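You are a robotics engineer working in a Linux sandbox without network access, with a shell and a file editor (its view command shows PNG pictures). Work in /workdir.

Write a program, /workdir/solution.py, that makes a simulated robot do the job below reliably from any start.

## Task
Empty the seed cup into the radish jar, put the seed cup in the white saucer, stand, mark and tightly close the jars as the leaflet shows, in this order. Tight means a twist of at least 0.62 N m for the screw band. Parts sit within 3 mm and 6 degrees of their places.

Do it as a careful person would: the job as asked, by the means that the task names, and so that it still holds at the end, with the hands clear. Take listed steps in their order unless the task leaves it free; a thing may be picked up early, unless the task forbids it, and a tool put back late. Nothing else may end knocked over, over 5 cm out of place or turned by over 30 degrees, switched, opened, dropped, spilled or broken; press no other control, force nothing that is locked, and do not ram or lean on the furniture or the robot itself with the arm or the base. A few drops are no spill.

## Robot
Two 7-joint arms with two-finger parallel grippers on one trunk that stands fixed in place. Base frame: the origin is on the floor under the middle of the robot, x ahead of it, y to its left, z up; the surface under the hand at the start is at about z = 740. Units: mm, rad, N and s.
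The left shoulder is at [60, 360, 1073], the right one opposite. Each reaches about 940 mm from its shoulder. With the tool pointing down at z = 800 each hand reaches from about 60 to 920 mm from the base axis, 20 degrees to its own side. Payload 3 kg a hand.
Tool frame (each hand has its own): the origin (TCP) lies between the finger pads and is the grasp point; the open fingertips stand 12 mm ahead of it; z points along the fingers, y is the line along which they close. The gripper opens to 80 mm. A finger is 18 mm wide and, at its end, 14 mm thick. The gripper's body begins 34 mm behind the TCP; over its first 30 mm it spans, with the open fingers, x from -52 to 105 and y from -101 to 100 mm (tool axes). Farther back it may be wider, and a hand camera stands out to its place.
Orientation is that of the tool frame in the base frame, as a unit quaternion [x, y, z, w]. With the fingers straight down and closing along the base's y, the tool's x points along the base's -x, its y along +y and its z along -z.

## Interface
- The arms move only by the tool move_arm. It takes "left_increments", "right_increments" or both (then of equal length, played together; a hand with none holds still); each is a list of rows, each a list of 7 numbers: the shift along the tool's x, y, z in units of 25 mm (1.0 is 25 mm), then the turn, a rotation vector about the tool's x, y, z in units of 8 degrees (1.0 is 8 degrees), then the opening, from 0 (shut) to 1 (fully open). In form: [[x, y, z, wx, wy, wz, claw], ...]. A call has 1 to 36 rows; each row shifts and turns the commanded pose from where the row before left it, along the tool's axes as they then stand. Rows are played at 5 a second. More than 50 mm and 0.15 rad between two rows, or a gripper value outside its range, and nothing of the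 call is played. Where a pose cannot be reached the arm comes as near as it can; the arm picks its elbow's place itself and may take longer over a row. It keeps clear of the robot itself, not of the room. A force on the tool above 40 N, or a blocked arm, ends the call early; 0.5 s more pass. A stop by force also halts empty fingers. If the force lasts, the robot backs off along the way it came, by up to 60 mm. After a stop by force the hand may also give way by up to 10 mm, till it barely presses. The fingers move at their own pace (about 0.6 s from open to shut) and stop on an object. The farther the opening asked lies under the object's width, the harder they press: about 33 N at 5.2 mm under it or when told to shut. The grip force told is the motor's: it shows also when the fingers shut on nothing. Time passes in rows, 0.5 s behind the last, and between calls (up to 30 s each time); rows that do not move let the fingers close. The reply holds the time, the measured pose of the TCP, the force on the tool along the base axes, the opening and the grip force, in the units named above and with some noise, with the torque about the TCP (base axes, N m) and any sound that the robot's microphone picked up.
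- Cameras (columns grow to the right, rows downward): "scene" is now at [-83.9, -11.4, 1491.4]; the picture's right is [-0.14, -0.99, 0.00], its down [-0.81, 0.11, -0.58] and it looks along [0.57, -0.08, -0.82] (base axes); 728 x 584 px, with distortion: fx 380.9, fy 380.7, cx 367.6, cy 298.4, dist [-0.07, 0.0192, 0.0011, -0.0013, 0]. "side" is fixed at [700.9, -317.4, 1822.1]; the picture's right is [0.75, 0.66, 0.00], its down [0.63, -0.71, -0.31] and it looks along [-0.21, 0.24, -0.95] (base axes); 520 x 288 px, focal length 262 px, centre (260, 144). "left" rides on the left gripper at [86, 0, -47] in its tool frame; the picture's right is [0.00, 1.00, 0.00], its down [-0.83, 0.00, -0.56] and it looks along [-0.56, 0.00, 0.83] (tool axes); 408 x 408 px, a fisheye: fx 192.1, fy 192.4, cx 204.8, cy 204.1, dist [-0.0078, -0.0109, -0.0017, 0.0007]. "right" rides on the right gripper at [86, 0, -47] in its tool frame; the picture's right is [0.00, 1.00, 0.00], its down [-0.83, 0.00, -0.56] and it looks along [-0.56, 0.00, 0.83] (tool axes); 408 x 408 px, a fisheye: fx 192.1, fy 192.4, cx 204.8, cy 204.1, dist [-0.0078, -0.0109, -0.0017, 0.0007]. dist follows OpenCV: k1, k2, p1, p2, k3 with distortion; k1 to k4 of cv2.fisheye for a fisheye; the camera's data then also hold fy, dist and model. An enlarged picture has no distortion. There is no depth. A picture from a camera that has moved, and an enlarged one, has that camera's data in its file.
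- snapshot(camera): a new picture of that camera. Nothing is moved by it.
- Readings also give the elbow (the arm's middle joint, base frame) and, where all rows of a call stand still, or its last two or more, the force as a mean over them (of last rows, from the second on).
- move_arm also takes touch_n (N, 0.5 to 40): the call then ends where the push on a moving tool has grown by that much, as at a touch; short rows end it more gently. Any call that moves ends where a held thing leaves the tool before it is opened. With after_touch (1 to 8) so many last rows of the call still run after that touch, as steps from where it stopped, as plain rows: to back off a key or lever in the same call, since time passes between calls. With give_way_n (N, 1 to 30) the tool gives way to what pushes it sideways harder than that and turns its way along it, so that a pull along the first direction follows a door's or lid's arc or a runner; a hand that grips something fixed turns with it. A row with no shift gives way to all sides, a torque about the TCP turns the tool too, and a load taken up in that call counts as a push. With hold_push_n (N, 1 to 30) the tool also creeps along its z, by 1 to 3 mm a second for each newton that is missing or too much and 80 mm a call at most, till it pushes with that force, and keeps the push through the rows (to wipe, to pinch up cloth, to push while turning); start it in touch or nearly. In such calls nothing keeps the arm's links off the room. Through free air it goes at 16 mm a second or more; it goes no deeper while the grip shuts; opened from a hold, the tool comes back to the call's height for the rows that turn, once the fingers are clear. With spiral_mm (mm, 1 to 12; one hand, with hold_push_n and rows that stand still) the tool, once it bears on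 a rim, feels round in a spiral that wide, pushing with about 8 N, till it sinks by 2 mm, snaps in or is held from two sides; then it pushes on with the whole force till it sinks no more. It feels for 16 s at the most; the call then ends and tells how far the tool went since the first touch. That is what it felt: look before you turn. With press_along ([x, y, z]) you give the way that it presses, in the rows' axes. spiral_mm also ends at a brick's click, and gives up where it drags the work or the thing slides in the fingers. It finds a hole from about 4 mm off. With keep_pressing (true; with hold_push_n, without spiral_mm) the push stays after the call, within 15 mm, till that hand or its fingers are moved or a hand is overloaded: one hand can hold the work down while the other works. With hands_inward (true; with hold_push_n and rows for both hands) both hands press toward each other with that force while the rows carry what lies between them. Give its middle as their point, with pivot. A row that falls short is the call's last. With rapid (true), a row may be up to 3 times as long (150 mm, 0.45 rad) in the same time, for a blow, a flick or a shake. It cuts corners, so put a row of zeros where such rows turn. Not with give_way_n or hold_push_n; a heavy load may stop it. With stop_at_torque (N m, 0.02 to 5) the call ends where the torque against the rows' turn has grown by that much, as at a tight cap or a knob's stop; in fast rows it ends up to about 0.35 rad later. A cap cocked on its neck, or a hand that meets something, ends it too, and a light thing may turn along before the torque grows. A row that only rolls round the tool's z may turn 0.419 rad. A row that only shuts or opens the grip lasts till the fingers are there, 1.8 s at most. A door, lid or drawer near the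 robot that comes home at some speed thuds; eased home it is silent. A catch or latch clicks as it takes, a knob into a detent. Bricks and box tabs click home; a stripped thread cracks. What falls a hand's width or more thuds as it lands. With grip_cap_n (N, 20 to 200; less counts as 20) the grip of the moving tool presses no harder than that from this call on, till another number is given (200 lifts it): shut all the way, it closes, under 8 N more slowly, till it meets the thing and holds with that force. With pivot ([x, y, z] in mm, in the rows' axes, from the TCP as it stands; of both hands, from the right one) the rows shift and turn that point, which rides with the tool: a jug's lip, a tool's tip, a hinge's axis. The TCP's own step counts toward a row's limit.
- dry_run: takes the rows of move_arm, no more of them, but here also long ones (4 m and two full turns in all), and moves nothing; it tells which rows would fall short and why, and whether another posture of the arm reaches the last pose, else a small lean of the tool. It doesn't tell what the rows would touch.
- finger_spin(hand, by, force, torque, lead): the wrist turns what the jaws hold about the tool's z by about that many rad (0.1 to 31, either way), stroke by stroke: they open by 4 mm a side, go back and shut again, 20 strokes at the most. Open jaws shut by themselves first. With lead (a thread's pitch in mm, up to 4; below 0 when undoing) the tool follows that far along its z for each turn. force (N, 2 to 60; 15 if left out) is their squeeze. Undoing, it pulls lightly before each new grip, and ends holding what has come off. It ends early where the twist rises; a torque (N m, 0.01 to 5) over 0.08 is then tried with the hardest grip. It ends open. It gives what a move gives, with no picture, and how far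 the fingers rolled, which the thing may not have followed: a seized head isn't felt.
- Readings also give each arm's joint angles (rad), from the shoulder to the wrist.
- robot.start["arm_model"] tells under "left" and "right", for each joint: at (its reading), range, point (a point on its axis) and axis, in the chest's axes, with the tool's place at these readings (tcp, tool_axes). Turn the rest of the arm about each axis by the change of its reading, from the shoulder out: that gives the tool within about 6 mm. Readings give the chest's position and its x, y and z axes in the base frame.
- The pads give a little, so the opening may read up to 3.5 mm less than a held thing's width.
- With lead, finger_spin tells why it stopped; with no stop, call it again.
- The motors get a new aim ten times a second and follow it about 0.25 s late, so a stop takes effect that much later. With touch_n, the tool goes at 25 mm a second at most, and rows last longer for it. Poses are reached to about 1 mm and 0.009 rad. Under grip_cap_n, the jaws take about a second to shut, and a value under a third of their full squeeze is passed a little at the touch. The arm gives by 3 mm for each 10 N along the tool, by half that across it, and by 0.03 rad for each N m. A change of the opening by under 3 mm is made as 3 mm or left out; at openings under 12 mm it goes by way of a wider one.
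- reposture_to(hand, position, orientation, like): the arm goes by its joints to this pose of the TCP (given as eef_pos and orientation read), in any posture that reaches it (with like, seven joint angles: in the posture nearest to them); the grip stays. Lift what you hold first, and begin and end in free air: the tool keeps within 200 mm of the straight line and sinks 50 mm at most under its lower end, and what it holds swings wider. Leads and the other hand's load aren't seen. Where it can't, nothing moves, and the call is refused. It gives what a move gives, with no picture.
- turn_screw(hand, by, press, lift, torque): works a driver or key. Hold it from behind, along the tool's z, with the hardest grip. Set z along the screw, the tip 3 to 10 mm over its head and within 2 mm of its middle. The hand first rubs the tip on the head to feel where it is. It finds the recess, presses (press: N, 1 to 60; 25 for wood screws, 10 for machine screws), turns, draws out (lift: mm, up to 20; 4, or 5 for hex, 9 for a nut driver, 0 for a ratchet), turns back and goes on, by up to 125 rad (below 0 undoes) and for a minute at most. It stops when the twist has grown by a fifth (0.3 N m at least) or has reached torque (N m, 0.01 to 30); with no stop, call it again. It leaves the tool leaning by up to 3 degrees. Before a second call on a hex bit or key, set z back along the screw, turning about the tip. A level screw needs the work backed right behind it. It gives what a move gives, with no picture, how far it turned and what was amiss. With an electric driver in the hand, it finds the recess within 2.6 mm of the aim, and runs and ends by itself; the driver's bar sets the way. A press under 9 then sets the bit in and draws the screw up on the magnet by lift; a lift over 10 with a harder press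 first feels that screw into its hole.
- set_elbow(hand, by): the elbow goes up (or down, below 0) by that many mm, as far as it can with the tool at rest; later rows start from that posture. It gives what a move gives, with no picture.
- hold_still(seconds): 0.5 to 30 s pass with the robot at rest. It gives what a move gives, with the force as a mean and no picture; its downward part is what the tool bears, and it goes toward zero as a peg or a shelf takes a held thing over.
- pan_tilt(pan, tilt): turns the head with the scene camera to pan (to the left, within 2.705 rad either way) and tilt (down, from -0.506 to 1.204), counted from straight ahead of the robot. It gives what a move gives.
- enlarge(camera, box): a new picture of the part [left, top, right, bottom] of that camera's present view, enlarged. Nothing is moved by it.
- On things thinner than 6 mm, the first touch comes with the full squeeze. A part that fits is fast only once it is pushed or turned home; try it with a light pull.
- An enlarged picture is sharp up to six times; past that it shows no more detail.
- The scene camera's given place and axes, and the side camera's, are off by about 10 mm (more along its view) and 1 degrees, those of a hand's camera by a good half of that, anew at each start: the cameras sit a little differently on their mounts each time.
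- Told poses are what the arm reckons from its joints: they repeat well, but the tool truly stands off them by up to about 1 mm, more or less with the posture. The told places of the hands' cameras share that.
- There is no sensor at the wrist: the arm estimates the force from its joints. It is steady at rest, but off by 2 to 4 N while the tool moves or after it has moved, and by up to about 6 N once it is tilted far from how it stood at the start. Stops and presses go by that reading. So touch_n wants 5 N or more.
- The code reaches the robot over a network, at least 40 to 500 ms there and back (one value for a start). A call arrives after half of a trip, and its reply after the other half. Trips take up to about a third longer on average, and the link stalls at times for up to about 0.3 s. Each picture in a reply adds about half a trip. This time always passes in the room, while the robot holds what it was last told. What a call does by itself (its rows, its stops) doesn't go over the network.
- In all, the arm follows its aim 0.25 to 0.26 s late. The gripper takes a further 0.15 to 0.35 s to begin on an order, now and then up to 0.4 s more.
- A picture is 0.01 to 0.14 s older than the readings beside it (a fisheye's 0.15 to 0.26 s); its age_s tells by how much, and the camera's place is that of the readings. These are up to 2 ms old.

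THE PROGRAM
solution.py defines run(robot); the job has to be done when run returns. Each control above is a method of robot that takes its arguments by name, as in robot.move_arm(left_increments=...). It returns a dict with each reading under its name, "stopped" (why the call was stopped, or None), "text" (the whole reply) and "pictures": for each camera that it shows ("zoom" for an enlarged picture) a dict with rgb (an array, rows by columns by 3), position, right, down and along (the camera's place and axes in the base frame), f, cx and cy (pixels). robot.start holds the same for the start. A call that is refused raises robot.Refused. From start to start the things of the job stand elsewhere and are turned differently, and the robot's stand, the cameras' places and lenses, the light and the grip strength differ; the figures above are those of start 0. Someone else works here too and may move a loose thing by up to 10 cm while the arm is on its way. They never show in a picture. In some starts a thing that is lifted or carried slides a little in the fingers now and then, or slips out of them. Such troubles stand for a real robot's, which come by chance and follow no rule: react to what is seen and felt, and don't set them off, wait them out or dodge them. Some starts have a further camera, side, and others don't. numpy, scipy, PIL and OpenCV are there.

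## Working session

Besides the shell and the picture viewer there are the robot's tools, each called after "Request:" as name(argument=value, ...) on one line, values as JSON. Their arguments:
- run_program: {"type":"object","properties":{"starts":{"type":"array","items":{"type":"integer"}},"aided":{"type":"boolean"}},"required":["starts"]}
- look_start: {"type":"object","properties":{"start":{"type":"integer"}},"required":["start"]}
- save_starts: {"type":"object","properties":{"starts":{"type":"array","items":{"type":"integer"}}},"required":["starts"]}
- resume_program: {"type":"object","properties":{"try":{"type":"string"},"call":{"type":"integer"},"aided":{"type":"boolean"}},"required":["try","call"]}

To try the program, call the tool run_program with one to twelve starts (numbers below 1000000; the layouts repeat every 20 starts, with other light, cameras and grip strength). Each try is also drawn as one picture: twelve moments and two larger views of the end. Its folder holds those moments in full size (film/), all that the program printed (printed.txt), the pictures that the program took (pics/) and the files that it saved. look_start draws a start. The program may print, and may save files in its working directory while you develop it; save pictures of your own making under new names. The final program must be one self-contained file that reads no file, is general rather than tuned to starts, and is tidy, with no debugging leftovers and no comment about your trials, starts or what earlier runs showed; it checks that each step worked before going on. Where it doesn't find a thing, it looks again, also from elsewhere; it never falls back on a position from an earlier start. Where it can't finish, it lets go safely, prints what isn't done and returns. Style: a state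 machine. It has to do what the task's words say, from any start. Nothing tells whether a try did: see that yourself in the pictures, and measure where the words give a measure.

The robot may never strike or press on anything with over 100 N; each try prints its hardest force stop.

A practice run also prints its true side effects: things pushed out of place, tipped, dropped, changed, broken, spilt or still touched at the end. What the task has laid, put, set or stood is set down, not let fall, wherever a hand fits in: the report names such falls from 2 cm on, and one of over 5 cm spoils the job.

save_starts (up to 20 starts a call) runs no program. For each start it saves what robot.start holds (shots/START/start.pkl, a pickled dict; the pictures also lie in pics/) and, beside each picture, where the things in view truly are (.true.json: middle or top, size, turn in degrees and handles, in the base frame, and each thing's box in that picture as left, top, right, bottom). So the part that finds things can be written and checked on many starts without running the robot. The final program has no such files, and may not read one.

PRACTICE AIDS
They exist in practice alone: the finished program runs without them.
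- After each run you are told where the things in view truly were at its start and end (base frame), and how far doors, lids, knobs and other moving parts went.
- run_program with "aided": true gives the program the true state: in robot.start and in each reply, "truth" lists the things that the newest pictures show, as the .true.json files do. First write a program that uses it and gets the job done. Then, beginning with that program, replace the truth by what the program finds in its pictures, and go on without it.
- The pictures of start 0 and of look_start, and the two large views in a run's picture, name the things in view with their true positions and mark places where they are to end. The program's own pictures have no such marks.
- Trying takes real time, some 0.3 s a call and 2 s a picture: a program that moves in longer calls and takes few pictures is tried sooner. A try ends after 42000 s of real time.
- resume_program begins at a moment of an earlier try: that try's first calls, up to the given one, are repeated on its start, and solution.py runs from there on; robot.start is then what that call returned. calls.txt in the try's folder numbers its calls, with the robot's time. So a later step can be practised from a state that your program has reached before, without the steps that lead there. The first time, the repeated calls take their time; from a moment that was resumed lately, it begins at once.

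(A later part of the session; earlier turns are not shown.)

```bash
cd /workdir; cat src/60_scene.py src/70_work.py
```

```text
# ---------------------------------------------------------------- what stands where

TOP_VIEW = {"jar": joined(map(ring, (24.9, 24.9, 20.9))), "label": ring(29.2), "cup": joined(map(ring, (20, 18.3))),
            "saucer": ring(46.6), "screen": ring(24.5), "band": joined(map(ring, (28, 19.65))),
            "well": ring(WELL_RADIUS), "marker": MARKER_VIEW, "slot": SLOT_VIEW, **LYING_VIEW}
TOP_VIEW["closed jar"] = TOP_VIEW["band"]
LEAST_SCORE = {"jar": 0.9, "closed jar": 0.9, "cup": 1.1, "saucer": 1.3, "screen": 1.5, "band": 1.5, "marker": 1.3,
               "jar board": 1.0, "band board": 1.0, "leaflet": 0.7, "stand": 1.4}


class Scene:
    """Keeps track of the things, by the head's camera and by the hands' cameras."""

    def __init__(self, robot):
        self.robot = robot
        self.head, self.pairs, self.known = None, [], []
        self.boards = [Thing("jar board"), Thing("band board")]
        self.leaflet, self.stand, self.saucer, self.cup = map(Thing, ("leaflet", "stand", "saucer", "cup"))
        self.jars, self.markers = ({seed: Thing(kind, seed=seed) for seed in SEEDS} for kind in ("jar", "marker"))
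        self.screens, self.bands = ({seed: Thing(kind) for seed in SEEDS} for kind in ("screen", "band"))
        self.fixtures = [*self.boards, self.leaflet]
        self.parts = [thing for group in (self.jars, self.markers, self.screens, self.bands) for thing in group.values()]

    def loose(self):
        """The things that are not at their last places yet."""
        return [thing for thing in (self.stand, self.saucer, self.cup, *self.parts) if not thing.placed]

    def pile(self, xy):
        """The small things that stand at a place, one on the other."""
        return [thing for thing in self.known if thing.kind in (*RADIUS, "marker") and np.linalg.norm(thing.xy - xy) < 12]

    def blocks(self, *without):
        return SURROUNDINGS + [block for thing in self.known if thing not in without for block in thing.blocks()]

    def ground(self, xy, thing):
        """The heights on which a thing would stand at these places."""
        on_board = np.any([(abs(board.own(xy)) < BOARD_HALF).all(-1) for board in self.boards], axis=0)
        on_stand = (abs(self.stand.own(xy)) < STAND_HALF).all(-1)
        hole = self.stand.slot if thing.kind == "marker" else self.stand.well
        in_hole = np.any([np.linalg.norm(xy - hole(seed), axis=-1) < 20 for seed in SEEDS], axis=0)
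        in_hole &= thing.kind not in LYING_VIEW
        return np.select([in_hole, on_stand, on_board], [WELL_FLOOR, STAND_TOP, BOARD_FLOOR], TABLE)[()]

    def close(self, seed):
        """A jar with its screen and its band counts as one thing from now on."""
        jar = self.jars[seed]
        jar.kind, jar.xy = "closed jar", self.bands[seed].xy
        self.known = [thing for thing in self.known if thing not in (self.screens[seed], self.bands[seed])]

    def free(self, points, *without):
        """How far places lie from all that stands up from the table and the boards, and from the table's edge."""
        edge = min(board.xy[0] for board in self.boards) - BOARD_HALF[0] - 12
        blocks = [block for block in self.blocks(*without) if block[-1] > BOARD_FLOOR]
        return np.minimum(room(lifted(points, TABLE), blocks), points[..., 0] - edge)

    def free_places(self, thing, side):
        """Level places for a thing on one half of the table, the near and open ones first."""
        spots = lattice(np.arange(460, 790, 20.0), side * np.arange(-40, 461, 20.0), [0])[:, :2]
        spots = spots[self.free(spots, thing) > RADIUS.get(thing.kind, 36) + 20]
        tall = [other.xy for other in (self.cup, *self.jars.values()) if other is not thing]
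        openness = 2 * np.minimum(np.linalg.norm(spots[:, None] - tall, axis=2).min(1), 170)
        return spots[np.argsort(np.linalg.norm(spots - thing.xy, axis=1) - openness - np.minimum(side * spots[:, 1], 200))]

    def head_views(self):
        if self.head is None:
            self.robot.pan_tilt(pan=0.0, tilt=0.8)
            self.head = self.robot.snapshot(camera="scene")["pictures"]["scene"]
        whole, views = View(self.head), []
        for side in (1, -1):
            corners = np.array([(x, side * y, z) for y in (-40, 570) for x, z in ((390, TABLE), (990, TABLE), (880, 870))])
            pixels = whole.project(corners)
            frame = np.clip([pixels.min(0), pixels.max(0)], 0, self.head["rgb"].shape[1::-1])
            reply = self.robot.enlarge(camera="scene", box=[int(v) for v in frame.ravel()])
            views.append(View(reply["pictures"]["zoom"]))
        return views

    def bias(self, xy):
        """The head camera's error at a place, and how unsure that is, from what the hands have measured."""
        def kernel(a, b):
            return 15.0 ** 2 + 0.015 ** 2 * (a - [650, 0]) @ (b - [650, 0]).T

        xy = np.atleast_2d(xy)
        if not self.pairs:
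            return np.zeros(2), 16.0
        seen, true = np.array(self.pairs).transpose(1, 0, 2)
        weights = np.linalg.solve(kernel(seen, seen) + 2.5 ** 2 * np.eye(len(seen)), kernel(seen, xy))[:, 0]
        return weights @ (true - seen), float(np.sqrt(kernel(xy, xy)[0, 0] - weights @ kernel(seen, xy)[:, 0]))

    def doubt(self, thing):
        """How unsure a thing's place is."""
        if thing.seen is not None:
            return self.bias(thing.seen)[1]
        return 0.0 if thing.measured else 6.0

    def note(self, thing, seen, turn, by_head):
        """Takes over a surveyed place, unless a hand's camera has told it better."""
        xy = seen + self.bias(seen)[0] if by_head else seen
        if thing not in self.known:
            self.known.append(thing)
        elif thing.measured and np.linalg.norm(xy - thing.xy) < 12 and abs(wrap(turn - thing.turn)) < 5:
            return
        thing.xy, thing.turn, thing.seen, thing.measured = xy, turn, seen if by_head else None, False

    def correct(self, thing, xy):
        """Takes over a measured place, and learns the head camera's error from it."""
        if thing.seen is not None and np.linalg.norm(xy - thing.xy) < 8 + 2.5 * self.doubt(thing):
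            self.pairs.append((thing.seen, xy))
        thing.xy, thing.seen, thing.measured, thing.absent = xy, None, True, []
        for other in self.known:
            if other.seen is not None:
                other.xy = other.seen + self.bias(other.seen)[0]

    def before_leaflet(self, places):
        """Which places lie in the working area, and not where the leaflet's drawings show."""
        back, aside = np.moveaxis(self.leaflet.own(places), -1, 0)
        return ((back < 0) | (abs(aside) > 260)) & (abs(places[..., 1]) < 570)

    def patches(self, views, fallen, by_head):
        """The places at which the views show a patch in the colour of a fallen thing."""
        chart = Survey(views)
        places = chart.xy + by_head * self.bias((650, 0))[0]
        scores = chart.patches(fallen.seed, BOARD_FLOOR + 0.7 * HEIGHT[fallen.kind]) * self.before_leaflet(places)
        for _ in range(4):
            score, xy = chart.peak(scores)
            if score > 0.5:
                yield xy + by_head * self.bias(xy)[0]
            scores = scores * ~chart.near(xy, 50)

    def search(self, chart, places, thing, others):
        """The score, place and turn of the best match for a thing, away from the others."""
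        if thing in self.boards:
            return chart.board(1 if thing.kind == "jar board" else -1)
        if thing is self.leaflet:
            return chart.leaflet()
        if thing is self.stand:
            return chart.stand()
        if thing.kind == "marker":
            on_rack = (abs(self.boards[1].own(places) - [100, 0]) < [25, 110]).all(-1)
            return *chart.peak(chart.scores("marker", BOARD_FLOOR, thing.seed) * on_rack), self.boards[1].turn
        allowed = self.before_leaflet(places)
        if thing.kind in ("jar", "cup", "saucer"):
            allowed &= places[..., 1] > -150
        for other in others:
            allowed &= np.linalg.norm(places - other.xy, axis=-1) > 38
        for xy in thing.absent:
            allowed &= np.linalg.norm(places - xy, axis=-1) > 20
        feet = self.ground(places, thing)
        scores = sum(chart.scores(thing.kind, foot, thing.seed) * (feet == foot) for foot in np.unique(feet))
        likely = 0.3 * thing.measured * (np.linalg.norm(places - thing.xy, axis=-1) < 14)
        return *chart.peak((scores + likely) * allowed), 0.0

    def survey(self, views, things, by_head):
        """Looks for these things in the views, and gives those that it has not found."""
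        chart, missing = Survey(views), list(things)
        places = chart.xy + by_head * self.bias((650, 0))[0]
        for thing in things:
            others = [other for other in self.known if other.kind in RADIUS and other not in missing
                      and (thing, other) != (self.cup, self.saucer)]
            score, xy, turn = self.search(chart, places, thing, others)
            if score > LEAST_SCORE[thing.kind]:
                self.note(thing, xy, float(turn), by_head)
                missing.remove(thing)
                if thing.kind in (*RADIUS, "marker"):
                    thing.foot = self.ground(thing.xy, thing)
        return missing

# ---------------------------------------------------------------- looking, taking and putting

# For each kind: the TCP's height over its foot, the gap when it is held, the opening round it, the grip's limit.
# A band is gripped by its upper part, as a fingertip can catch at its lower edge.
GRIP = {"cup": (24, 38.5, 54, 20), "jar": (102.5, 48.3, 66, 200), "closed jar": (111.5, 55.5, 69, 200),
        "stand": (27, 26.5, 42, 200), "screen": (18.5, 47.5, 62, 20), "band": (18, 55.5, 69, 200),
        "marker": (40, 44, 58, 20), "lying marker": (24, 44, 56, 20),
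        "lying jar": (34, 57, 76, 200), "lying closed jar": (34, 57, 76, 200)}
HEIGHT_DOUBT = {"cup": 4.0, "saucer": 4.0, "jar": 8.0, "closed jar": 3.0, "screen": 3.0, "band": 2.0, "marker": 9.0}
SPARE = 11.0  # how much the fingers open to let go
SLIDE = 16.0  # how far a load may have slid down in the fingers
PROBES = 24  # how often a load is lowered in search of its seat
CLEAR_SCORE, SURE_SCORE = 0.35, 0.55  # the least score of an outline seen aslant, and from straight above
FAINT_SCORE = {"marker": 0.25, "slot": 0.5, "lying jar": 0.25, "lying closed jar": 0.25}


def next_probe(landings, yaw, play):
    """The likeliest place of a seat with this play, after these landings on its edge.

    A load sits least surely across the fingers. Old landings tell less, as the seat may have moved,
    and the first one may have been no more than a rub.
    """
    steps = np.arange(-7, 7.1, 0.25)
    own = lattice(steps, steps, [0])[:, :2]
    spots = landings[0][:2] + own @ heading(np.array([yaw, yaw + 90]))
    odds = (1 + (own[:, 0] / 2.4) ** 2 + (own[:, 1] / 2.1) ** 2) ** -2
    for age, landing in enumerate(reversed(landings[1:])):
        odds *= 1 - 0.98 ** (1 + age) * np.exp(-(np.linalg.norm(spots - landing[:2], axis=1) / play) ** 4)
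    return spots[np.argmax(odds)]


class Worker:
    """Both hands and what they know of the scene."""

    def __init__(self, robot):
        self.robot = robot
        self.left, self.right = self.hands = Hand(robot, "left"), Hand(robot, "right")
        self.scene = Scene(robot)

    # ------------------------------------------------------------ moving about

    def options(self, hand, *goals, cost=0.0, without=(), opening=None, after=None, height=None, margin=5.0):
        """Ways to some of the goals, best first; after = (way, joints) plans on from another way's end."""
        start, joints = (after[0][-1], after[1]) if after else (hand.goal, hand.joints)
        ways = routes(start, *goals, height=height or CARRY + max(hand.hang - 12, 0))
        shape = hand_shape(opening or (hand.width + SPARE if hand.held else hand.opening))
        return rank_ways(hand.arm, joints, ways, cost, shape, self.scene.blocks(hand.held, *without), margin)

    def plan(self, hand, what, search, *arguments, **options):
        """The best way that a search finds: from where the hand is, or else by way of its home."""
        for way, _ in search(hand, *arguments, **options):
            return way
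        for posture in (ELBOW_UP, ELBOW_OUT):
            for way, _ in search(hand, *arguments, after=([hand.home], posture), **options):
                self.park(hand, posture)
                return way
        raise NoWay(f"the {hand.name} hand has no free way to {what}")

    def travel(self, hand, corners):
        other = self.right if hand is self.left else self.left
        if other.goal[1] * other.side < 300:
            self.park(other)
        hand.go(*corners, **({"step": 30, "turn": 7} if hand.held else {"step": 48, "turn": 8.3}))

    def approach(self, hand, way):
        """Follows a way to its last pose but one, going down with care."""
        self.travel(hand, way[1:-2])
        hand.go(way[-2], step=5, touch_n=10)
        hand.trim(way[-2])

    @staticmethod
    def park(hand, posture=None):
        if np.abs(hand.goal - hand.home).max() > 1:
            hand.go(*routes(hand.goal, hand.home, height=1000)[0, 1:], step=30 if hand.held else 48, turn=8.3)
        if posture is not None and np.abs(hand.joints - posture).max() > 0.1:
            hand.reposture(hand.home, posture)

    def park_both(self):
        for hand in sorted(self.hands, key=lambda hand: -hand.goal[2]):
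            self.park(hand, None if hand.held else ELBOW_UP)

    # ------------------------------------------------------------ looking

    def look_round(self):
        """Finds the loose things with the head's camera, and with the hands' cameras where that fails."""
        scene = self.scene
        self.park_both()
        things = [thing for thing in scene.fixtures + scene.loose() if thing not in (self.left.held, self.right.held)]
        missing = scene.survey(scene.head_views(), things, by_head=True)
        missing = [thing for thing in missing if thing not in scene.fixtures or thing not in scene.known]
        if missing:
            missing = scene.survey([view for hand in self.hands for view in self.overlook(hand)], missing, by_head=False)
        unknown = [str(thing) for thing in missing if thing not in scene.known]
        if unknown:
            raise Trouble("not in sight: " + ", ".join(unknown))

    def overlook(self, hand):
        """Pictures of the hand's half of the table."""
        if hand.held:
            return []
        hand.go(pose((450, 270 * hand.side), 1100, 0), step=48)
        hand.rest(2)
        views = [hand.look(lattice([x - 145, x + 145], hand.side * (y + np.array([-160, 160])), [TABLE, TABLE + 70]))
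                 for x in (530, 800) for y in (130, 420)]
        self.park(hand)
        return views

    def hover(self, hand, xy, z, prefer=None):
        """Takes the hand's camera straight over a place."""
        height = max(z + LOOK + hand.lens_at[2], CARRY + max(hand.hang - 12, 0))
        goals = pose(xy - (tool_axes(hand.yaws, 0) @ hand.lens_at)[:, :2], height, hand.yaws)
        cost = 0.0 if prefer is None else abs(hand.yaws - prefer) / 60
        self.travel(hand, self.plan(hand, "a view", self.options, goals, cost=cost)[1:])
        hand.rest(2)

    def sight(self, hand, kind, xy, z, turn=None, within=8.0):
        """Score, place, turn and height of an outline near a place, as seen from where the hand is."""
        outline = TOP_VIEW[kind]
        span = np.abs(outline[0]).max() + within + 4
        view = hand.look_at(xy, z, span)
        chart = Closeup(view.without_shading() if kind == "marker" else view, xy, span)
        score, xy, turn, scale = chart.fit(z, outline, turn, within)
        top = view.at + (lifted(xy, z) - view.at) / scale
        return score, top[:2], turn, top[2]

    def measure(self, hand, kind, xy, z, turn=None, prefer=None, within=20.0):
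        """Place, turn and height of an outline that should be near a place, as seen from straight above."""
        for _ in range(3):
            self.hover(hand, xy, z, prefer)
            score, xy, turn, height = self.sight(hand, kind, xy, z, turn, within)
            if score < FAINT_SCORE.get(kind, SURE_SCORE) or abs(height - z) > 30:
                break
            if np.linalg.norm(xy - (hand.at + hand.axes @ hand.lens_at)[:2]) < 7:
                return xy, turn, height
            within, prefer = 8.0, hand.goal[3]
        raise Missing(f"no {kind} is seen where it was")

    def locate(self, hand, thing, prefer=None):
        """Measures a thing's place, and tells whether it stands as high as was thought."""
        turn = thing.turn if thing.kind == "marker" else None
        within = 18 + 2 * self.scene.doubt(thing)
        try:
            xy, turn, height = self.measure(hand, thing.kind, thing.xy, thing.top, turn, prefer, within)
        except Missing:
            thing.placed, thing.measured = False, False
            thing.absent.append(thing.xy)
            raise
        thing.turn = turn or 0.0
        self.scene.correct(thing, xy)
        if abs(height - thing.top) < HEIGHT_DOUBT[thing.kind]:
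            return True
        thing.foot = max(height - HEIGHT[thing.kind], self.scene.ground(xy, thing))
        return False

    def find_fallen(self, hand, thing):
        """A jar or a marker that lies on its side, found by its colour and then by its outline; or None."""
        scene, fallen = self.scene, Thing("lying " + thing.kind, seed=thing.seed)
        middle = HEIGHT[fallen.kind] / 2
        for by_head in (True, False):
            self.park_both()
            fits = [(0.0,)]
            for xy in scene.patches(scene.head_views() if by_head else self.overlook(hand), fallen, by_head):
                z = scene.ground(xy, fallen) + middle
                with suppress(NoWay):
                    self.hover(hand, xy, z + 100)
                    fits.append(Closeup(hand.look_at(xy, z, 100), xy, 120, 1.0).any_way(z, TOP_VIEW[fallen.kind], 45))
            score, *place = max(fits, key=lambda fit: fit[0])
            if score > CLEAR_SCORE:
                fallen.xy, fallen.turn = place
                self.locate_fallen(hand, fallen)
                thing.xy = fallen.xy
                return fallen
        return None

    def locate_fallen(self, hand, fallen):
        z = self.scene.ground(fallen.xy, fallen) + HEIGHT[fallen.kind] / 2
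        fallen.xy, fallen.turn, _ = self.measure(hand, fallen.kind, fallen.xy, z, fallen.turn, within=10.0)
        fallen.foot = self.scene.ground(fallen.xy, fallen)

    def confirm(self, hand, thing):
        """Makes sure that a round thing is still where it was measured, now that the hand is close."""
        kind, z = ("label", thing.foot + LABEL_TOP) if thing.kind == "jar" else (thing.kind, thing.top)
        score, xy, _, _ = self.sight(hand, kind, thing.xy, z)
        if score > SURE_SCORE and np.linalg.norm(xy - thing.xy) < 4:
            return
        close, before = hand.goal, thing.xy
        self.locate(hand, thing, close[3])
        if np.linalg.norm(thing.xy - before) > 2.5:
            raise Trouble(f"the {thing} has moved")
        self.approach(hand, routes(hand.goal, close, close, height=hand.goal[2])[0])

    def calibrate(self, hand):
        """Finds how the hand's camera sits on its mount, from views of one round thing."""
        things = [self.scene.saucer] if hand is self.left else list(self.scene.bands.values())
        thing = min(things, key=lambda thing: np.linalg.norm(thing.xy - hand.home[:2]))
        hand.mount, sights, z = np.zeros(6), [], thing.top
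        outline, xy, within = TOP_VIEW[thing.kind], thing.xy, 25 + 2 * self.scene.doubt(thing)
        radius = np.abs(outline[0]).max()
        for yaw, rise in ((-30, 100), (-30, 0), (150, 0), (150, 100)):
            yaw *= -hand.side
            goal = pose(xy + hand.lens_at[0] * heading(yaw), CARRY + 5 + rise, yaw)
            self.travel(hand, self.plan(hand, "a view", self.options, goal)[1:])
            hand.rest(2)
            view = hand.look_at(xy, z, radius + within + 4)
            score, found, _, scale = Closeup(view, xy, radius + within + 4).fit(z, outline, None, within)
            if score < SURE_SCORE:
                raise Trouble(f"the {thing} is not seen where it was")
            sights.append((view, view.project(lifted(found + scale * radius * heading(np.arange(0, 360, 90)), z))))
            if len(sights) == 1:
                xy, within = found, 30.0

        def errors(guess):
            misses = []
            for view, pixels in sights:
                points = view.corrected(guess[:6]).meet(pixels, z)
                middle = points.mean(0)
                misses += [*(middle - guess[6:]) / 0.3, (np.linalg.norm(points - middle, axis=1).mean() - radius) / 0.1]
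            return np.array([*misses, *guess[:3] / 5, *guess[3:6] / 0.6])

        solution = least_squares(errors, [0, 0, 0, 0, 0, 0, *xy])
        if np.abs(solution.fun[:-6]).max() > 5:
            raise Trouble(f"the views of the {thing} disagree")
        hand.mount = solution.x[:6]
        self.scene.correct(thing, solution.x[6:])

    # ------------------------------------------------------------ taking

    @staticmethod
    def check_gap(hand, width, what):
        if abs(hand.gap - width) > 3:
            raise Trouble(f"the {hand.name} fingers are {hand.gap:.0f} mm apart, not on the {what}")

    @staticmethod
    def postures(hand):
        """Yaws and leans for a grip from above."""
        return [grid.ravel() for grid in np.meshgrid(hand.yaws, [0.0, 20.0, -20.0, 35.0, -35.0])]

    def grasps(self, hand, thing, yaws, lean=0.0, xy=None, hang=None, without=(), **options):
        """Ways that bring the open fingers round a thing."""
        usual, _, opening, _ = GRIP[thing.kind]
        goals = pose(thing.xy if xy is None else xy, thing.foot + (hang or usual), yaws, lean)
        return self.options(hand, at_height(goals, thing.top + 22), goals, opening=opening,
                            without=[thing, *without, *self.scene.pile(thing.xy)], **options)

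    def take(self, hand, thing, way):
        """Follows a way down to a thing, grips it and lifts it a little."""
        _, width, hand.opening, limit = GRIP[thing.kind]
        self.approach(hand, way)
        if thing.kind in RADIUS:
            self.confirm(hand, thing)
        if hand.move(way[-1], step=5, touch_n=8):
            raise Trouble(f"something is in the way of the fingers at the {thing}")
        if thing.kind == "lying marker":  # the fingertips feel for what it lies on, and stay just over that
            hand.move(at_height(way[-1], thing.foot + 8), step=1.2, touch_n=5.5)
            hand.go(at_height(hand.goal, hand.goal[2] + 0.8))
        hand.jaws(0, grip_cap_n=limit)
        hand.rest(2)
        self.check_gap(hand, width, thing)
        hand.held, hand.origin, hand.width, hand.hang = thing, hand.goal.copy(), width, hand.goal[2] - thing.foot
        thing.placed = False
        hand.go(at_height(hand.goal, hand.goal[2] + 15), step=5)
        self.check_gap(hand, width, thing)

    def fetch(self, hand, thing, yaws, lean=0.0, cost=0.0):
        """Measures a thing's place and takes it, unless the hand has it already."""
        if hand.held is thing:
            return
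        if hand.strayed():
            self.park(hand, ELBOW_UP)
        for measured in (False, True):
            way = self.plan(hand, f"the {thing}", self.grasps, thing, yaws + thing.turn, lean, cost=cost + np.abs(lean) / 4)
            if not measured:
                self.locate(hand, thing, way[-1, 3])
        self.take(hand, thing, way)

    # ------------------------------------------------------------ putting

    def seats(self, hand, xy, foot, yaws, lean=0.0, depth=SLIDE, hang=None, without=(), **options):
        """Ways that put the load's foot down at a place, the last part straight down over this depth."""
        goals = pose(xy - hand.ahead * heading(yaws), foot + (hang or hand.hang), yaws, lean)
        return self.options(hand, at_height(goals, goals[..., 2] + depth + 5), goals,
                            without=[*without, *self.scene.pile(xy)], **options)

    def lower(self, hand, way, slack=SLIDE, play=None):
        """Lowers the load to a way's end. Where it lands on an edge, it is lifted a little and tried beside."""
        seat = way[-1]
        aim, landings, drifts = seat[:2], [], []
        while True:
            self.check_gap(hand, hand.width, hand.held)
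            hand.move(at_height(hand.goal, seat[2] - 7), step=1.2, touch_n=5.5)
            self.check_gap(hand, hand.width, hand.held)
            over = hand.at[2] - seat[2]
            if over < -5.5:
                raise Trouble(f"nothing bears the {hand.held}")
            if over < slack:
                return
            landings = [landing for landing in landings if landing[2] < hand.at[2] + 3.5] + [hand.at]
            drifts.append(hand.at[:2] - aim)
            if not play or len(landings) == PROBES:
                raise Trouble(f"the {hand.held} stops {over:.0f} mm over its seat")
            aim = next_probe(landings, seat[3], play) - np.mean(drifts, axis=0)
            hand.go(at_height(hand.goal, hand.at[2] + 3), step=5)
            hand.trim(pose(aim, hand.goal[2], *seat[3:]))

    def carry(self, hand, xy, foot, yaws, slack=SLIDE, play=None, onto=None, **options):
        """Brings the load to rest at a place."""
        way = self.plan(hand, f"the {hand.held}'s place", self.seats, xy, foot, yaws, hand.origin[4], **options)
        self.approach(hand, way)
        if onto:
            self.confirm(hand, onto)
        self.lower(hand, way, slack, play)

    @staticmethod
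    def let_go(hand, xy, foot):
        """Opens the fingers and draws them up from the load, which now rests at this place."""
        hand.jaws(hand.width + SPARE)
        hand.unload().rests_at(xy, foot)
        hand.go(at_height(hand.goal, hand.goal[2] + 30), step=15)

    def put_aside(self, hand):
        """Stands the load on a free place."""
        thing = hand.held
        for xy in self.scene.free_places(thing, hand.side):
            foot = self.scene.ground(xy, thing)
            if first(self.seats(hand, xy, foot, hand.yaws, hand.origin[4])):
                self.carry(hand, xy, foot, hand.yaws)
                return self.let_go(hand, xy, foot)
        raise NoWay(f"there is no free place for the {thing}")

    def put_back(self, hand):
        """Returns the load to where it was taken; if that has not helped before, it goes to another place."""
        thing, origin = hand.held, hand.origin
        if thing.returned and thing.kind in RADIUS:
            return self.put_aside(hand)
        thing.returned = True
        yaws = hand.yaws if thing.kind in RADIUS else origin[3]
        self.carry(hand, origin[:2], thing.foot, yaws, play=1.5, depth=WELL_DEPTH, margin=2.0,
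                   cost=abs(yaws - origin[3]) / 30)
        self.let_go(hand, thing.xy, thing.foot)
```

```bash
cd /workdir; cat src/80_job.py
```

```text
# ---------------------------------------------------------------- the job

CUP_LEAN, MARKER_LEAN = -50.0, 34.0
# For taking a marker that lies flat: the hand's lean, the TCP's height, and its distance from the marker's foot.
PINCH_LEAN, PINCH_HEIGHT, PINCH_HANG = -50.0, 16.6, 45.0
# The cup's tilt, the height of its lip over the jar's rim, and how far the lip stays short of the jar's axis.
POUR = ((0, 46, 12), (22, 34, 11), (45, 22, 10), (62, 14, 10), (80, 8, 9), (105, 7, 7), (130, 6, 5))
SAUCER_FLOOR = 4.0
JAR_TOP = WELL_FLOOR + HEIGHT["jar"]
SCREEN_FOOT, BAND_LOOSE, BAND_HOME = JAR_TOP - 6, JAR_TOP - 5, JAR_TOP - 11
STROKE = 250.0  # how far the wrist turns a band in one go
# One hand holds a jar's band at the station while the other holds its body. Their fingers
# close crosswise, so that the jar cannot work its way out of either.
STATION, HOLD, READY = pose((620, 0), 1085, 40), pose((619, 4), 997, -75, 90), pose((670, 400), 1100, -75)
TIGHT, SURELY_TIGHT, AMPLY_TIGHT, TWIST_NOISE = 0.62, 0.75, 0.95, 0.15  # N m
TRIES = 8

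State = namedtuple("State", "name action thing", defaults=[None])


def marker_yaw(holder):
    """The yaw at which the right hand faces a marker, or the stand's slots."""
    return wrap(holder.turn - 60) + 60


class Job(Worker):
    """A state machine. Each state does one step and checks it, and the first one that is due comes next.

    Trouble leads to a state that frees the hands and looks round.
    """

    def __init__(self, robot):
        super().__init__(robot)
        scene = self.scene
        self.band_offset = np.zeros(2)  # by how much the bands' seats lie beside their measured places

        def each(name, action, things):
            return [State(name.format(seed), partial(action, seed), things.get(seed)) for seed in SEEDS]

        self.states = [State("find the things", self.look_round),
                       State("set up the left camera", partial(self.calibrate, self.left)),
                       State("empty the seed cup into the radish jar", self.empty_cup),
                       State("put the seed cup in the saucer", self.set_cup, scene.cup),
                       State("set up the right camera", partial(self.calibrate, self.right)),
                       State("bring the stand within reach", self.ready_stand),
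                       *each("stand the {} jar", self.stand_jar, scene.jars),
                       *each("put a screen on the {} jar", self.fit_screen, scene.screens),
                       *each("put a band on the {} jar", self.fit_band, scene.bands),
                       *each("mark the {} jar", self.mark_jar, scene.markers),
                       *each("tighten the {} jar", self.tighten, {}),
                       *each("check the {} marker", self.mark_jar, {}),
                       State("check the seed cup", self.set_cup),
                       State("take the hands away", self.park_both)]
        self.recovery = State("recover", self.recover)
        self.passed = set()

    def due(self):
        """The states that have not been passed, or whose thing has left its place since."""
        return [state for state in self.states if state not in self.passed or (state.thing and not state.thing.placed)]

    def run(self):
        state, failures = self.states[0], Counter()
        while state and failures[state] < TRIES:
            try:
                state.action()
                self.passed.add(state)
                state = first(self.due())
            except (Trouble, self.robot.Refused) as trouble:
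                print(f"Trying to {state.name}: {trouble}")
                failures[state] += 1
                state = self.recovery
        if state:
            self.give_up()
            print("Not done: " + "; ".join(state.name for state in self.due()))
        else:
            print("Done.")

    def sits(self, hand, thing):
        """Whether a thing has been put in its place and is seen to stand there."""
        return thing.placed and self.locate(hand, thing)

    def leave(self, hand, xy, foot):
        """Lets go of the load at its last place, and checks that it sits there."""
        thing = hand.held
        thing.placed = True
        self.let_go(hand, xy, foot)
        if not self.sits(hand, thing):
            raise Trouble(f"the {thing} does not sit right")

    # ------------------------------------------------------------ making room

    def shift(self, thing, helps):
        """Moves a jar or the cup to a free place at which the test holds; tells whether there is one."""
        hand, before = self.left, (thing.xy, thing.foot)
        if hand.held is not thing and not first(self.grasps(hand, thing, *self.postures(hand))):
            return False
        for xy in self.scene.free_places(thing, hand.side):
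            foot = self.scene.ground(xy, thing)
            thing.xy, thing.foot = xy, foot
            good = helps()
            thing.xy, thing.foot = before
            if good:
                self.fetch(hand, thing, *self.postures(hand))
                self.carry(hand, xy, foot, hand.yaws)
                self.let_go(hand, xy, foot)
                return True
        return False

    def pick(self, hand, thing, cost=0.0):
        """Takes a round thing from straight above. One that stands too awkwardly is first moved to a free place."""
        try:
            self.fetch(hand, thing, hand.yaws, cost=cost)
        except NoWay:
            self.fetch(hand, thing, *self.postures(hand))
            self.put_aside(hand)
            self.fetch(hand, thing, hand.yaws, cost=cost)

    def clear_round(self, thing):
        """Moves the nearest jar away from a thing."""
        def distance(jar):
            return np.linalg.norm(jar.xy - thing.xy)

        for jar in sorted(self.scene.jars.values(), key=distance):
            if jar is not thing and not jar.placed and distance(jar) < 170 and self.shift(jar, lambda: distance(jar) > 190):
                return
        raise Trouble(f"there is no way to make room at the {thing}")

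    # ------------------------------------------------------------ the seed cup

    def pours(self, hand, **options):
        """Ways that tip the cup over the radish jar, with its lip close over the mouth.

        While the cup is still nearly upright the hand may swing round it, to stay within reach.
        """
        jar, goals = self.scene.jars["radish"], []
        last, swings = (grid.ravel() for grid in np.meshgrid(hand.yaws, [0, 45, -45, 90, -90]))
        for tip, over, before in POUR:
            yaws = last + swings * max(1 - tip / 45, 0)
            lip = RADIUS["cup"] * heading(-tip) + (HEIGHT["cup"] - GRIP["cup"][0]) * heading(90 - tip)
            goals.append(pose(jar.xy + (before + lip[0]) * heading(yaws), jar.top + over - lip[1], yaws, CUP_LEAN + tip))
        return self.options(hand, *goals, without=[jar, self.scene.cup], opening=GRIP["cup"][1], height=CARRY + 15,
                            cost=abs(swings) / 90, **options)

    def cup_pick(self, to_pour=True):
        """A way to grip the cup from the side, from which it can then be poured."""
        hand = self.left
        for pick in islice(self.grasps(hand, self.scene.cup, hand.yaws, CUP_LEAN), 3):
            if not to_pour or first(self.pours(hand, after=pick)):
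                return pick
        return None

    def take_cup(self):
        hand, cup, jar = self.left, self.scene.cup, self.scene.jars["radish"]
        for _ in range(4):
            if self.cup_pick():
                self.locate(hand, jar)
                self.locate(hand, cup)
                self.look_round()
                for thing in (*self.scene.jars.values(), cup):
                    if not thing.measured:
                        self.locate(hand, thing)
            pick = self.cup_pick()
            if pick:
                return self.take(hand, cup, pick[0])
            if self.cup_pick(to_pour=False):
                self.shift(jar, self.cup_pick) or self.clear_round(jar)
            else:
                self.shift(cup, partial(self.cup_pick, to_pour=False)) or self.clear_round(cup)
        raise Trouble("there is no room to take the cup for pouring")

    def seed_left(self, hand):
        """The share of the upright cup's floor that shows dark specks."""
        middle, foot = hand.at[:2], hand.at[2] - hand.hang
        chart = Closeup(hand.look_at(middle, foot + HEIGHT["cup"], 30), middle, 20, 0.25)
        red = cv2.GaussianBlur(chart.layer(foot + 2)[..., 0], (0, 0), 1.0)
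        specks = cv2.morphologyEx(red, cv2.MORPH_BLACKHAT, np.ones((13, 13), np.uint8))
        return np.mean(specks[chart.near(middle, 12)] > 0.3)

    def check_cup(self, hand):
        """Makes sure that the cup's rim is where the grip should hold it."""
        rim = hand.at[2] - hand.hang + HEIGHT["cup"]
        score, xy, _, height = self.sight(hand, "cup", hand.at[:2], rim)
        if score < CLEAR_SCORE or np.linalg.norm(xy - hand.at[:2]) > 4.5 or abs(height - rim) > HEIGHT_DOUBT["cup"]:
            raise Trouble("the cup has slid in the fingers")

    def empty_cup(self):
        hand, jar = self.left, self.scene.jars["radish"]
        if hand.held is not self.scene.cup:
            self.take_cup()
        way = self.plan(hand, "pour", self.pours)
        hand.go(*way[1:4], step=20, turn=5)
        hand.rest(2)
        score, xy, _, _ = self.sight(hand, "jar", jar.xy, jar.top)
        if score < CLEAR_SCORE / 2 or np.linalg.norm(xy - jar.xy) > 5:
            raise Trouble("the radish jar is not under the cup")
        for _ in range(3):
            self.check_cup(hand)
            hand.go(*way[4:6], turn=5)
            hand.go(*way[6:], turn=1.5)
            hand.rest(8)
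            hand.go(*way[-2:2:-1], turn=7)
            hand.rest(2)
            if self.seed_left(hand) < 0.03:
                return
        raise Trouble("seed is left in the cup")

    def cup_in_saucer(self):
        hand, saucer, cup = self.left, self.scene.saucer, self.scene.cup
        if not self.sits(hand, cup):
            return False
        score, middle, _, _ = self.sight(hand, "saucer", cup.xy, saucer.top, within=15.0)
        return score > CLEAR_SCORE and np.linalg.norm(cup.xy - middle) < 2.3

    def set_cup(self):
        hand, saucer, cup = self.left, self.scene.saucer, self.scene.cup
        if self.cup_in_saucer():
            return

        def reachable(lean):
            return first(self.seats(hand, saucer.xy, saucer.foot + SAUCER_FLOOR, hand.yaws, lean, hang=GRIP["cup"][0],
                                    without=[cup], opening=GRIP["cup"][1] + SPARE))

        def from_above():
            return first(self.grasps(hand, cup, hand.yaws))

        if not hand.held and not from_above():
            self.fetch(hand, cup, hand.yaws, CUP_LEAN)
        if hand.held and not reachable(hand.origin[4]):
            self.shift(cup, from_above)
        while not hand.held and not reachable(0.0):
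            self.clear_round(saucer)
        self.fetch(hand, cup, hand.yaws)
        self.locate(hand, saucer)
        self.carry(hand, saucer.xy, saucer.foot + SAUCER_FLOOR, hand.yaws, onto=saucer)
        cup.placed = saucer.placed = True
        self.let_go(hand, saucer.xy, saucer.foot + SAUCER_FLOOR)
        if not self.cup_in_saucer():
            raise Trouble("the cup is not in the middle of the saucer")

    # ------------------------------------------------------------ the stand and the jars

    def locate_stand(self, hand):
        """Measures the stand's place, and makes sure on which side of the wells its slots are."""
        stand = self.scene.stand
        self.hover(hand, stand.xy, STAND_TOP + 100)
        view, within = hand.look_at(stand.xy, STAND_TOP, 160), 15 + 2 * self.scene.doubt(stand)
        fits = [Closeup(view, middle, 180, 0.8).fit(STAND_TOP, STAND_VIEW, turn, within)
                for middle, turn in ((stand.xy, stand.turn), (stand.spot(28, 0), stand.turn + 180))]
        score, xy, turn, _ = max(fits, key=lambda fit: fit[0])
        if score < 0.5:
            raise Trouble("the stand is not seen where it was")
        stand.turn = wrap(turn)
        self.scene.correct(stand, xy)

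    def workable(self, stand):
        """Whether both hands can do their work with the stand in this place and the jars in it."""
        scene, hand = self.scene, self.right
        wells = np.array([stand.well(seed) for seed in SEEDS])
        if max(arm.stretch(pose(wells, JAR_TOP, 0)).max() for arm in (self.left.arm, hand.arm)) > 692:
            return False
        blocks = scene.blocks(scene.stand, *scene.parts) + stand.blocks()
        spins = pose(wells[:, None], JAR_TOP - 8, np.arange(0, 360, 30))
        if hand_room(spins, hand_shape(70), blocks).min() < 12:
            return False
        blocks += [(*well, 0, 0, 0, RADIUS["jar"], BAND_HOME + HEIGHT["band"]) for well in wells]
        hang, _, opening, _ = GRIP["marker"]
        picks = np.array([pose(marker.xy, marker.foot + hang, marker.turn, MARKER_LEAN) for marker in scene.markers.values()])
        if hand_room(picks, hand_shape(opening + 16), blocks).min() < 8:
            return False
        ways = routes(hand.home, [pose(stand.slot(seed), WELL_FLOOR + hang, marker_yaw(stand), MARKER_LEAN) for seed in SEEDS])
        return any(len(list(rank_ways(hand.arm, posture, ways, 0.0, hand_shape(opening), blocks, 7.0, 0.22))) == len(ways)
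                   for posture in (ELBOW_UP, ELBOW_OUT))

    def stand_places(self):
        """Free places for the stand at which it can be worked on, the nearest first."""
        scene, stand = self.scene, self.scene.stand
        spots = lattice(np.arange(520, 760, 15.0), np.arange(-90, 106, 15.0), np.arange(-90, 91, 15.0))
        cost = np.linalg.norm(spots[:, :2] - stand.xy, axis=1) + abs(wrap(spots[:, 2] - stand.turn)) + abs(spots[:, 2]) / 2
        for x, y, turn in spots[np.argsort(cost)]:
            edge = laid(box(*STAND_HALF), (x, y), turn)[0][::8]
            if scene.free(np.vstack([edge, edge / 2 + (x / 2, y / 2)]), stand).min() > 14:
                place = Thing("stand", (x, y), turn)
                if self.workable(place):
                    yield place

    def stand_moves(self):
        """Hands, their ways to the web between two wells and on, and the places at which that leaves the stand."""
        stand = self.scene.stand
        hang, _, opening, _ = GRIP["stand"]
        for place in islice(self.stand_places(), 12):
            for hand, left in product(self.hands, (43, -43)):
                for pick in self.grasps(hand, stand, stand.turn + np.arange(-360, 361, 180), xy=stand.spot(14, left)):
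                    yaw = pick[0][-1, 3] + wrap(place.turn - stand.turn)
                    for way, _ in self.seats(hand, place.spot(14, left), TABLE, yaw, hang=hang, after=pick,
                                             without=[stand], opening=opening):
                        yield hand, pick[0], way, place

    def ready_stand(self):
        stand = self.scene.stand
        self.locate_stand(self.right if stand.xy[1] < -30 else self.left)
        if self.workable(stand):
            return
        self.look_round()
        for jar in sorted(self.scene.jars.values(), key=lambda jar: jar.xy[1]):
            if jar.xy[1] < 200 and not first(self.stand_places()):
                self.shift(jar, lambda: jar.xy[1] > 250)
        move = first(self.stand_moves())
        if not move:
            raise Trouble("there is no way to bring the stand within reach")
        hand, pick, way, place = move
        self.take(hand, stand, pick)
        self.approach(hand, way)
        self.lower(hand, way)
        stand.turn = place.turn
        self.let_go(hand, place.xy, TABLE)
        self.locate_stand(hand)
        if np.linalg.norm(stand.xy - place.xy) > 6 or abs(stand.turn - place.turn) > 3:
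            raise Trouble("the stand has not come to its place")

    def stand_jar(self, seed):
        stand, jar = self.scene.stand, self.scene.jars[seed]
        hand = self.left if jar.kind == "jar" else self.right
        jar.placed = not hand.held and jar.foot == WELL_FLOOR and np.linalg.norm(jar.xy - stand.well(seed)) < 20
        if self.sits(hand, jar):
            return
        if not stand.measured:
            self.ready_stand()
        self.fetch(hand, jar, *self.postures(hand))
        xy, _, _ = self.measure(hand, "well", stand.well(seed), STAND_TOP, within=12)
        self.carry(hand, xy, WELL_FLOOR, hand.yaws, play=1.8, depth=WELL_DEPTH)
        stand.placed = True
        self.leave(hand, xy, WELL_FLOOR)

    # ------------------------------------------------------------ screens, bands and markers

    def fit_screen(self, seed):
        hand, jar, screen = self.right, self.scene.jars[seed], self.scene.screens[seed]
        if self.sits(hand, screen):
            return
        self.pick(hand, screen)
        self.locate(hand, jar)
        self.carry(hand, jar.xy, SCREEN_FOOT, hand.yaws, slack=4.0, play=1.2, depth=JAR_TOP - SCREEN_FOOT)
        self.leave(hand, jar.xy, SCREEN_FOOT)

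    @staticmethod
    def stroke(hand, band):
        """Turns the gripped band on under a light push and winds the hand back; tells whether it has come down."""
        hand.roll(5, rate=1, hold_push_n=9)
        before = hand.at[2]
        hand.roll(STROKE - 5, hold_push_n=9)
        after = hand.at[2]
        band.foot = max(after + 0.5 - GRIP["band"][0], BAND_HOME)
        hand.jaws(GRIP["band"][2])
        hand.go(at_height(hand.goal, band.top + 27), step=15)
        hand.roll(-STROKE)
        return before - after > 0.8

    def fit_band(self, seed):
        """Sets a band on and turns it down its thread until the jar turns along."""
        hand, screen, band = self.right, self.scene.screens[seed], self.scene.bands[seed]
        wound = bearing(screen.xy - hand.arm.points[1, :2]) + 180
        if band.placed:
            self.locate(hand, band, wound)
            hand.opening = GRIP["band"][2]
            self.approach(hand, self.plan(hand, "the band", self.grasps, band, wound))
        else:
            self.pick(hand, band)
            self.locate(hand, screen, wound)
            self.carry(hand, screen.xy + self.band_offset, BAND_LOOSE, wound, slack=3.0, play=1.0,
                       depth=screen.top - BAND_LOOSE)
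            self.band_offset += 0.6 * (hand.at[:2] - screen.xy - self.band_offset)
            hand.unload().rests_at(hand.at[:2], BAND_LOOSE)
            band.placed = True
            self.stroke(hand, band)
        for _ in range(4):
            hand.trim(pose(band.xy, band.top + 22, wound))
            hand.go(pose(band.xy, band.foot + GRIP["band"][0], wound), step=5, touch_n=8)
            hand.jaws(0, grip_cap_n=200)
            self.check_gap(hand, GRIP["band"][1], band)
            if not self.stroke(hand, band):
                break
        band.foot = BAND_HOME
        if not self.locate(hand, band, wound):
            raise Trouble("the band is not down on the jar")
        self.scene.close(seed)

    def mark_jar(self, seed):
        hand, stand, marker = self.right, self.scene.stand, self.scene.markers[seed]
        xy, top = stand.slot(seed), WELL_FLOOR + HEIGHT["marker"]
        self.hover(hand, xy, top)
        if self.sight(hand, "marker", xy, top, stand.turn)[0] > FAINT_SCORE["marker"] and not hand.held:
            marker.xy, marker.foot, marker.turn, marker.placed = xy, WELL_FLOOR, stand.turn, True
            if self.sits(hand, marker):
                return
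        else:
            xy, _, _ = self.measure(hand, "slot", xy, STAND_TOP, stand.turn, within=8)
        self.fetch(hand, marker, np.array([0.0, 180.0]), MARKER_LEAN)
        self.carry(hand, xy, WELL_FLOOR, marker_yaw(stand), play=1.2, depth=WELL_DEPTH, margin=2.0)
        marker.turn = stand.turn
        self.leave(hand, xy, WELL_FLOOR)

    # ------------------------------------------------------------ tightening

    def twist(self):
        """Twists the band against the other hand's hold, and gives the greatest twist that both hands felt."""
        top, holder = self.right, self.left

        def felt(step):
            top.roll(step)
            holder.read(top.reply)
            return (top.moment[2] - holder.moment[2]) / 2

        top.roll(3)  # the wrist's own friction now acts as it will in the twist
        slack, twists = np.mean([felt(0.5) for _ in range(5)]), [0.0]
        holder.jaws(0, grip_cap_n=200)
        holder.rest()
        self.check_gap(holder, 56.5, "jar")
        while len(twists) < 25 and twists[-1] < AMPLY_TIGHT and top.holds():
            twists.append(felt(2) - slack)
        return max(np.convolve(twists, [0.5, 0.5]).max(), max(twists) - TWIST_NOISE)

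    def hand_back(self):
        """Leaves the jar to the right hand alone, once that is sure to hold it."""
        top, holder = self.right, self.left
        for lower in (0, 7, 14):
            if not top.holds() and holder.opening == 0:
                top.jaws(80)
                top.trim(at_height(STATION, STATION[2] - lower))
                top.jaws(0)
        holder.jaws(80)
        top.trim(at_height(STATION, top.goal[2]))

    def hold_and_twist(self):
        """Holds the jar at the station with the left hand while the right one twists, with new holds if need be."""
        holder, greatest = self.left, 0.0
        before, close = (pose(HOLD[:2] - distance * heading(HOLD[3]), *HOLD[2:]) for distance in (90, 45))
        holder.opening = 80
        holder.go(READY, before, step=48, turn=8.3)
        try:
            holder.trim(close)
            if holder.move(HOLD, step=5, touch_n=8):
                raise Trouble("something is in the way of the fingers at the jar")
            for _ in range(3):
                try:
                    greatest = max(greatest, self.twist())
                finally:
                    self.hand_back()
                if greatest > SURELY_TIGHT:
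                    break
            return greatest
        finally:
            holder.go(before, step=25)
            holder.go(READY, step=48, turn=8.3)

    def tighten(self, seed):
        """Lifts the jar by its band and twists that tight."""
        hand, jar = self.right, self.scene.jars[seed]
        self.pick(hand, jar, cost=abs(hand.yaws - STATION[3]) / 60)
        self.travel(hand, self.plan(hand, "the other hand", self.options, STATION)[1:])
        hand.trim(STATION)
        self.check_gap(hand, hand.width, jar)
        twist = self.hold_and_twist()
        if twist < TIGHT:
            raise Trouble(f"the twist was only {twist:.2f} N m")
        print(f"The {seed} jar's band took {twist:.2f} N m.")

    # ------------------------------------------------------------ things that have fallen over

    def raisings(self, hand, jar, fallen):
        """Ways to a lying jar's label and on, that swing it upright onto a free place."""
        for lean in (15, 0):
            for pick in self.grasps(hand, fallen, fallen.turn + np.arange(-540, 541, 360), lean):
                for xy in self.scene.free_places(jar, hand.side)[::2]:
                    for way, _ in self.seats(hand, xy, self.scene.ground(xy, jar), hand.yaws, lean - 90, hang=LABEL_MIDDLE,
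                                             after=pick, without=[jar], opening=80, height=CARRY + LABEL_MIDDLE):
                        yield pick[0], way

    def raise_jar(self, hand, jar, fallen):
        self.park(hand, ELBOW_UP)
        pick, way = first(self.raisings(hand, jar, fallen)) or (None, None)
        if pick is None:
            raise NoWay(f"there is no way to stand the {jar} up")
        self.take(hand, fallen, pick)
        hand.held, hand.hang, hand.origin[4], jar.returned = jar, LABEL_MIDDLE, way[-1, 4], True
        self.approach(hand, way)
        self.lower(hand, way)
        self.let_go(hand, way[-1, :2], way[-1, 2] - LABEL_MIDDLE)

    def layings(self, hand, marker, fallen):
        """Ways to a lying marker and on to a level place, turned so that the leaning hand can take it by its top."""
        for pick in self.grasps(hand, fallen, fallen.turn + np.arange(-360, 361, 180)):
            for xy in self.scene.free_places(fallen, hand.side):
                flat = Thing(fallen.kind, xy)
                flat.foot = self.scene.ground(xy, flat)
                for pinch, _ in self.grasps(hand, flat, hand.yaws, PINCH_LEAN, hang=PINCH_HEIGHT):
                    flat.turn = wrap(pinch[-1, 3])
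                    yaws = pick[0][-1, 3] + flat.turn - fallen.turn + np.arange(-720, 721, 360)
                    for way, _ in self.seats(hand, xy, flat.foot, yaws, hang=15.0, after=pick, without=[marker], opening=56):
                        yield pick[0], way, flat

    def raise_marker(self, hand, marker, fallen):
        """Lays a fallen marker ready, pinches it near its top, swings it upright and puts it in its slot."""
        self.park(hand, ELBOW_UP)
        pick, way, flat = first(self.layings(hand, marker, fallen)) or (None, None, None)
        if pick is None:
            raise NoWay(f"there is no way to take the {marker} up")
        self.take(hand, fallen, pick)
        self.approach(hand, way)
        self.lower(hand, way)
        self.let_go(hand, flat.xy, flat.foot)
        self.locate_fallen(hand, flat)
        marker.xy, marker.foot = flat.xy, flat.foot
        self.take(hand, flat, self.plan(hand, f"the {flat}", self.grasps, flat, flat.turn + np.arange(-360, 361, 360),
                                        PINCH_LEAN, flat.spot(PINCH_HANG - PLATE_MIDDLE, 0), PINCH_HEIGHT, margin=3.0))
        hand.held, hand.hang, hand.ahead, hand.origin[4] = marker, PINCH_HANG, hand.hang - 2, PINCH_LEAN + 90
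        self.mark_jar(marker.seed)

    def pick_up(self, thing):
        """Looks once more for a jar or a marker that was missed, and stands it up if it has fallen over."""
        hand = self.left if thing.kind == "jar" else self.right
        try:
            self.locate(hand, thing)
        except (Missing, NoWay):
            fallen = self.find_fallen(hand, thing)
            if fallen:
                (self.raise_marker if thing.kind == "marker" else self.raise_jar)(hand, thing, fallen)
                thing.absent = []

    # ------------------------------------------------------------ trouble

    def free_hands(self):
        """Forgets a load that is lost, puts back one that is held, and opens the fingers."""
        for hand in self.hands:
            hand.rest()
            if hand.held and not hand.holds():
                hand.unload().measured = False
            if hand.held:
                self.put_back(hand)
            elif hand.opening == 0:
                hand.jaws(min(hand.gap + SPARE, 80))

    def recover(self):
        self.free_hands()
        self.look_round()
        for thing in (*self.scene.jars.values(), *self.scene.markers.values()):
            if thing.absent:
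                self.pick_up(thing)

    def set_down(self, hand):
        """Lowers a load where it came from till it touches, and lets go."""
        if hand.held:
            self.travel(hand, routes(hand.goal, hand.origin, height=CARRY + hand.hang)[0, 1:3])
            hand.move(at_height(hand.origin, hand.origin[2] - 10), step=4, touch_n=7)
            self.let_go(hand, hand.held.xy, hand.held.foot)

    def give_up(self):
        for action in (self.free_hands, *(partial(self.set_down, hand) for hand in self.hands), self.park_both):
            try:
                action()
            except (Trouble, self.robot.Refused) as trouble:
                print(f"Trying to let go: {trouble}")


def run(robot):
    Job(robot).run()
```

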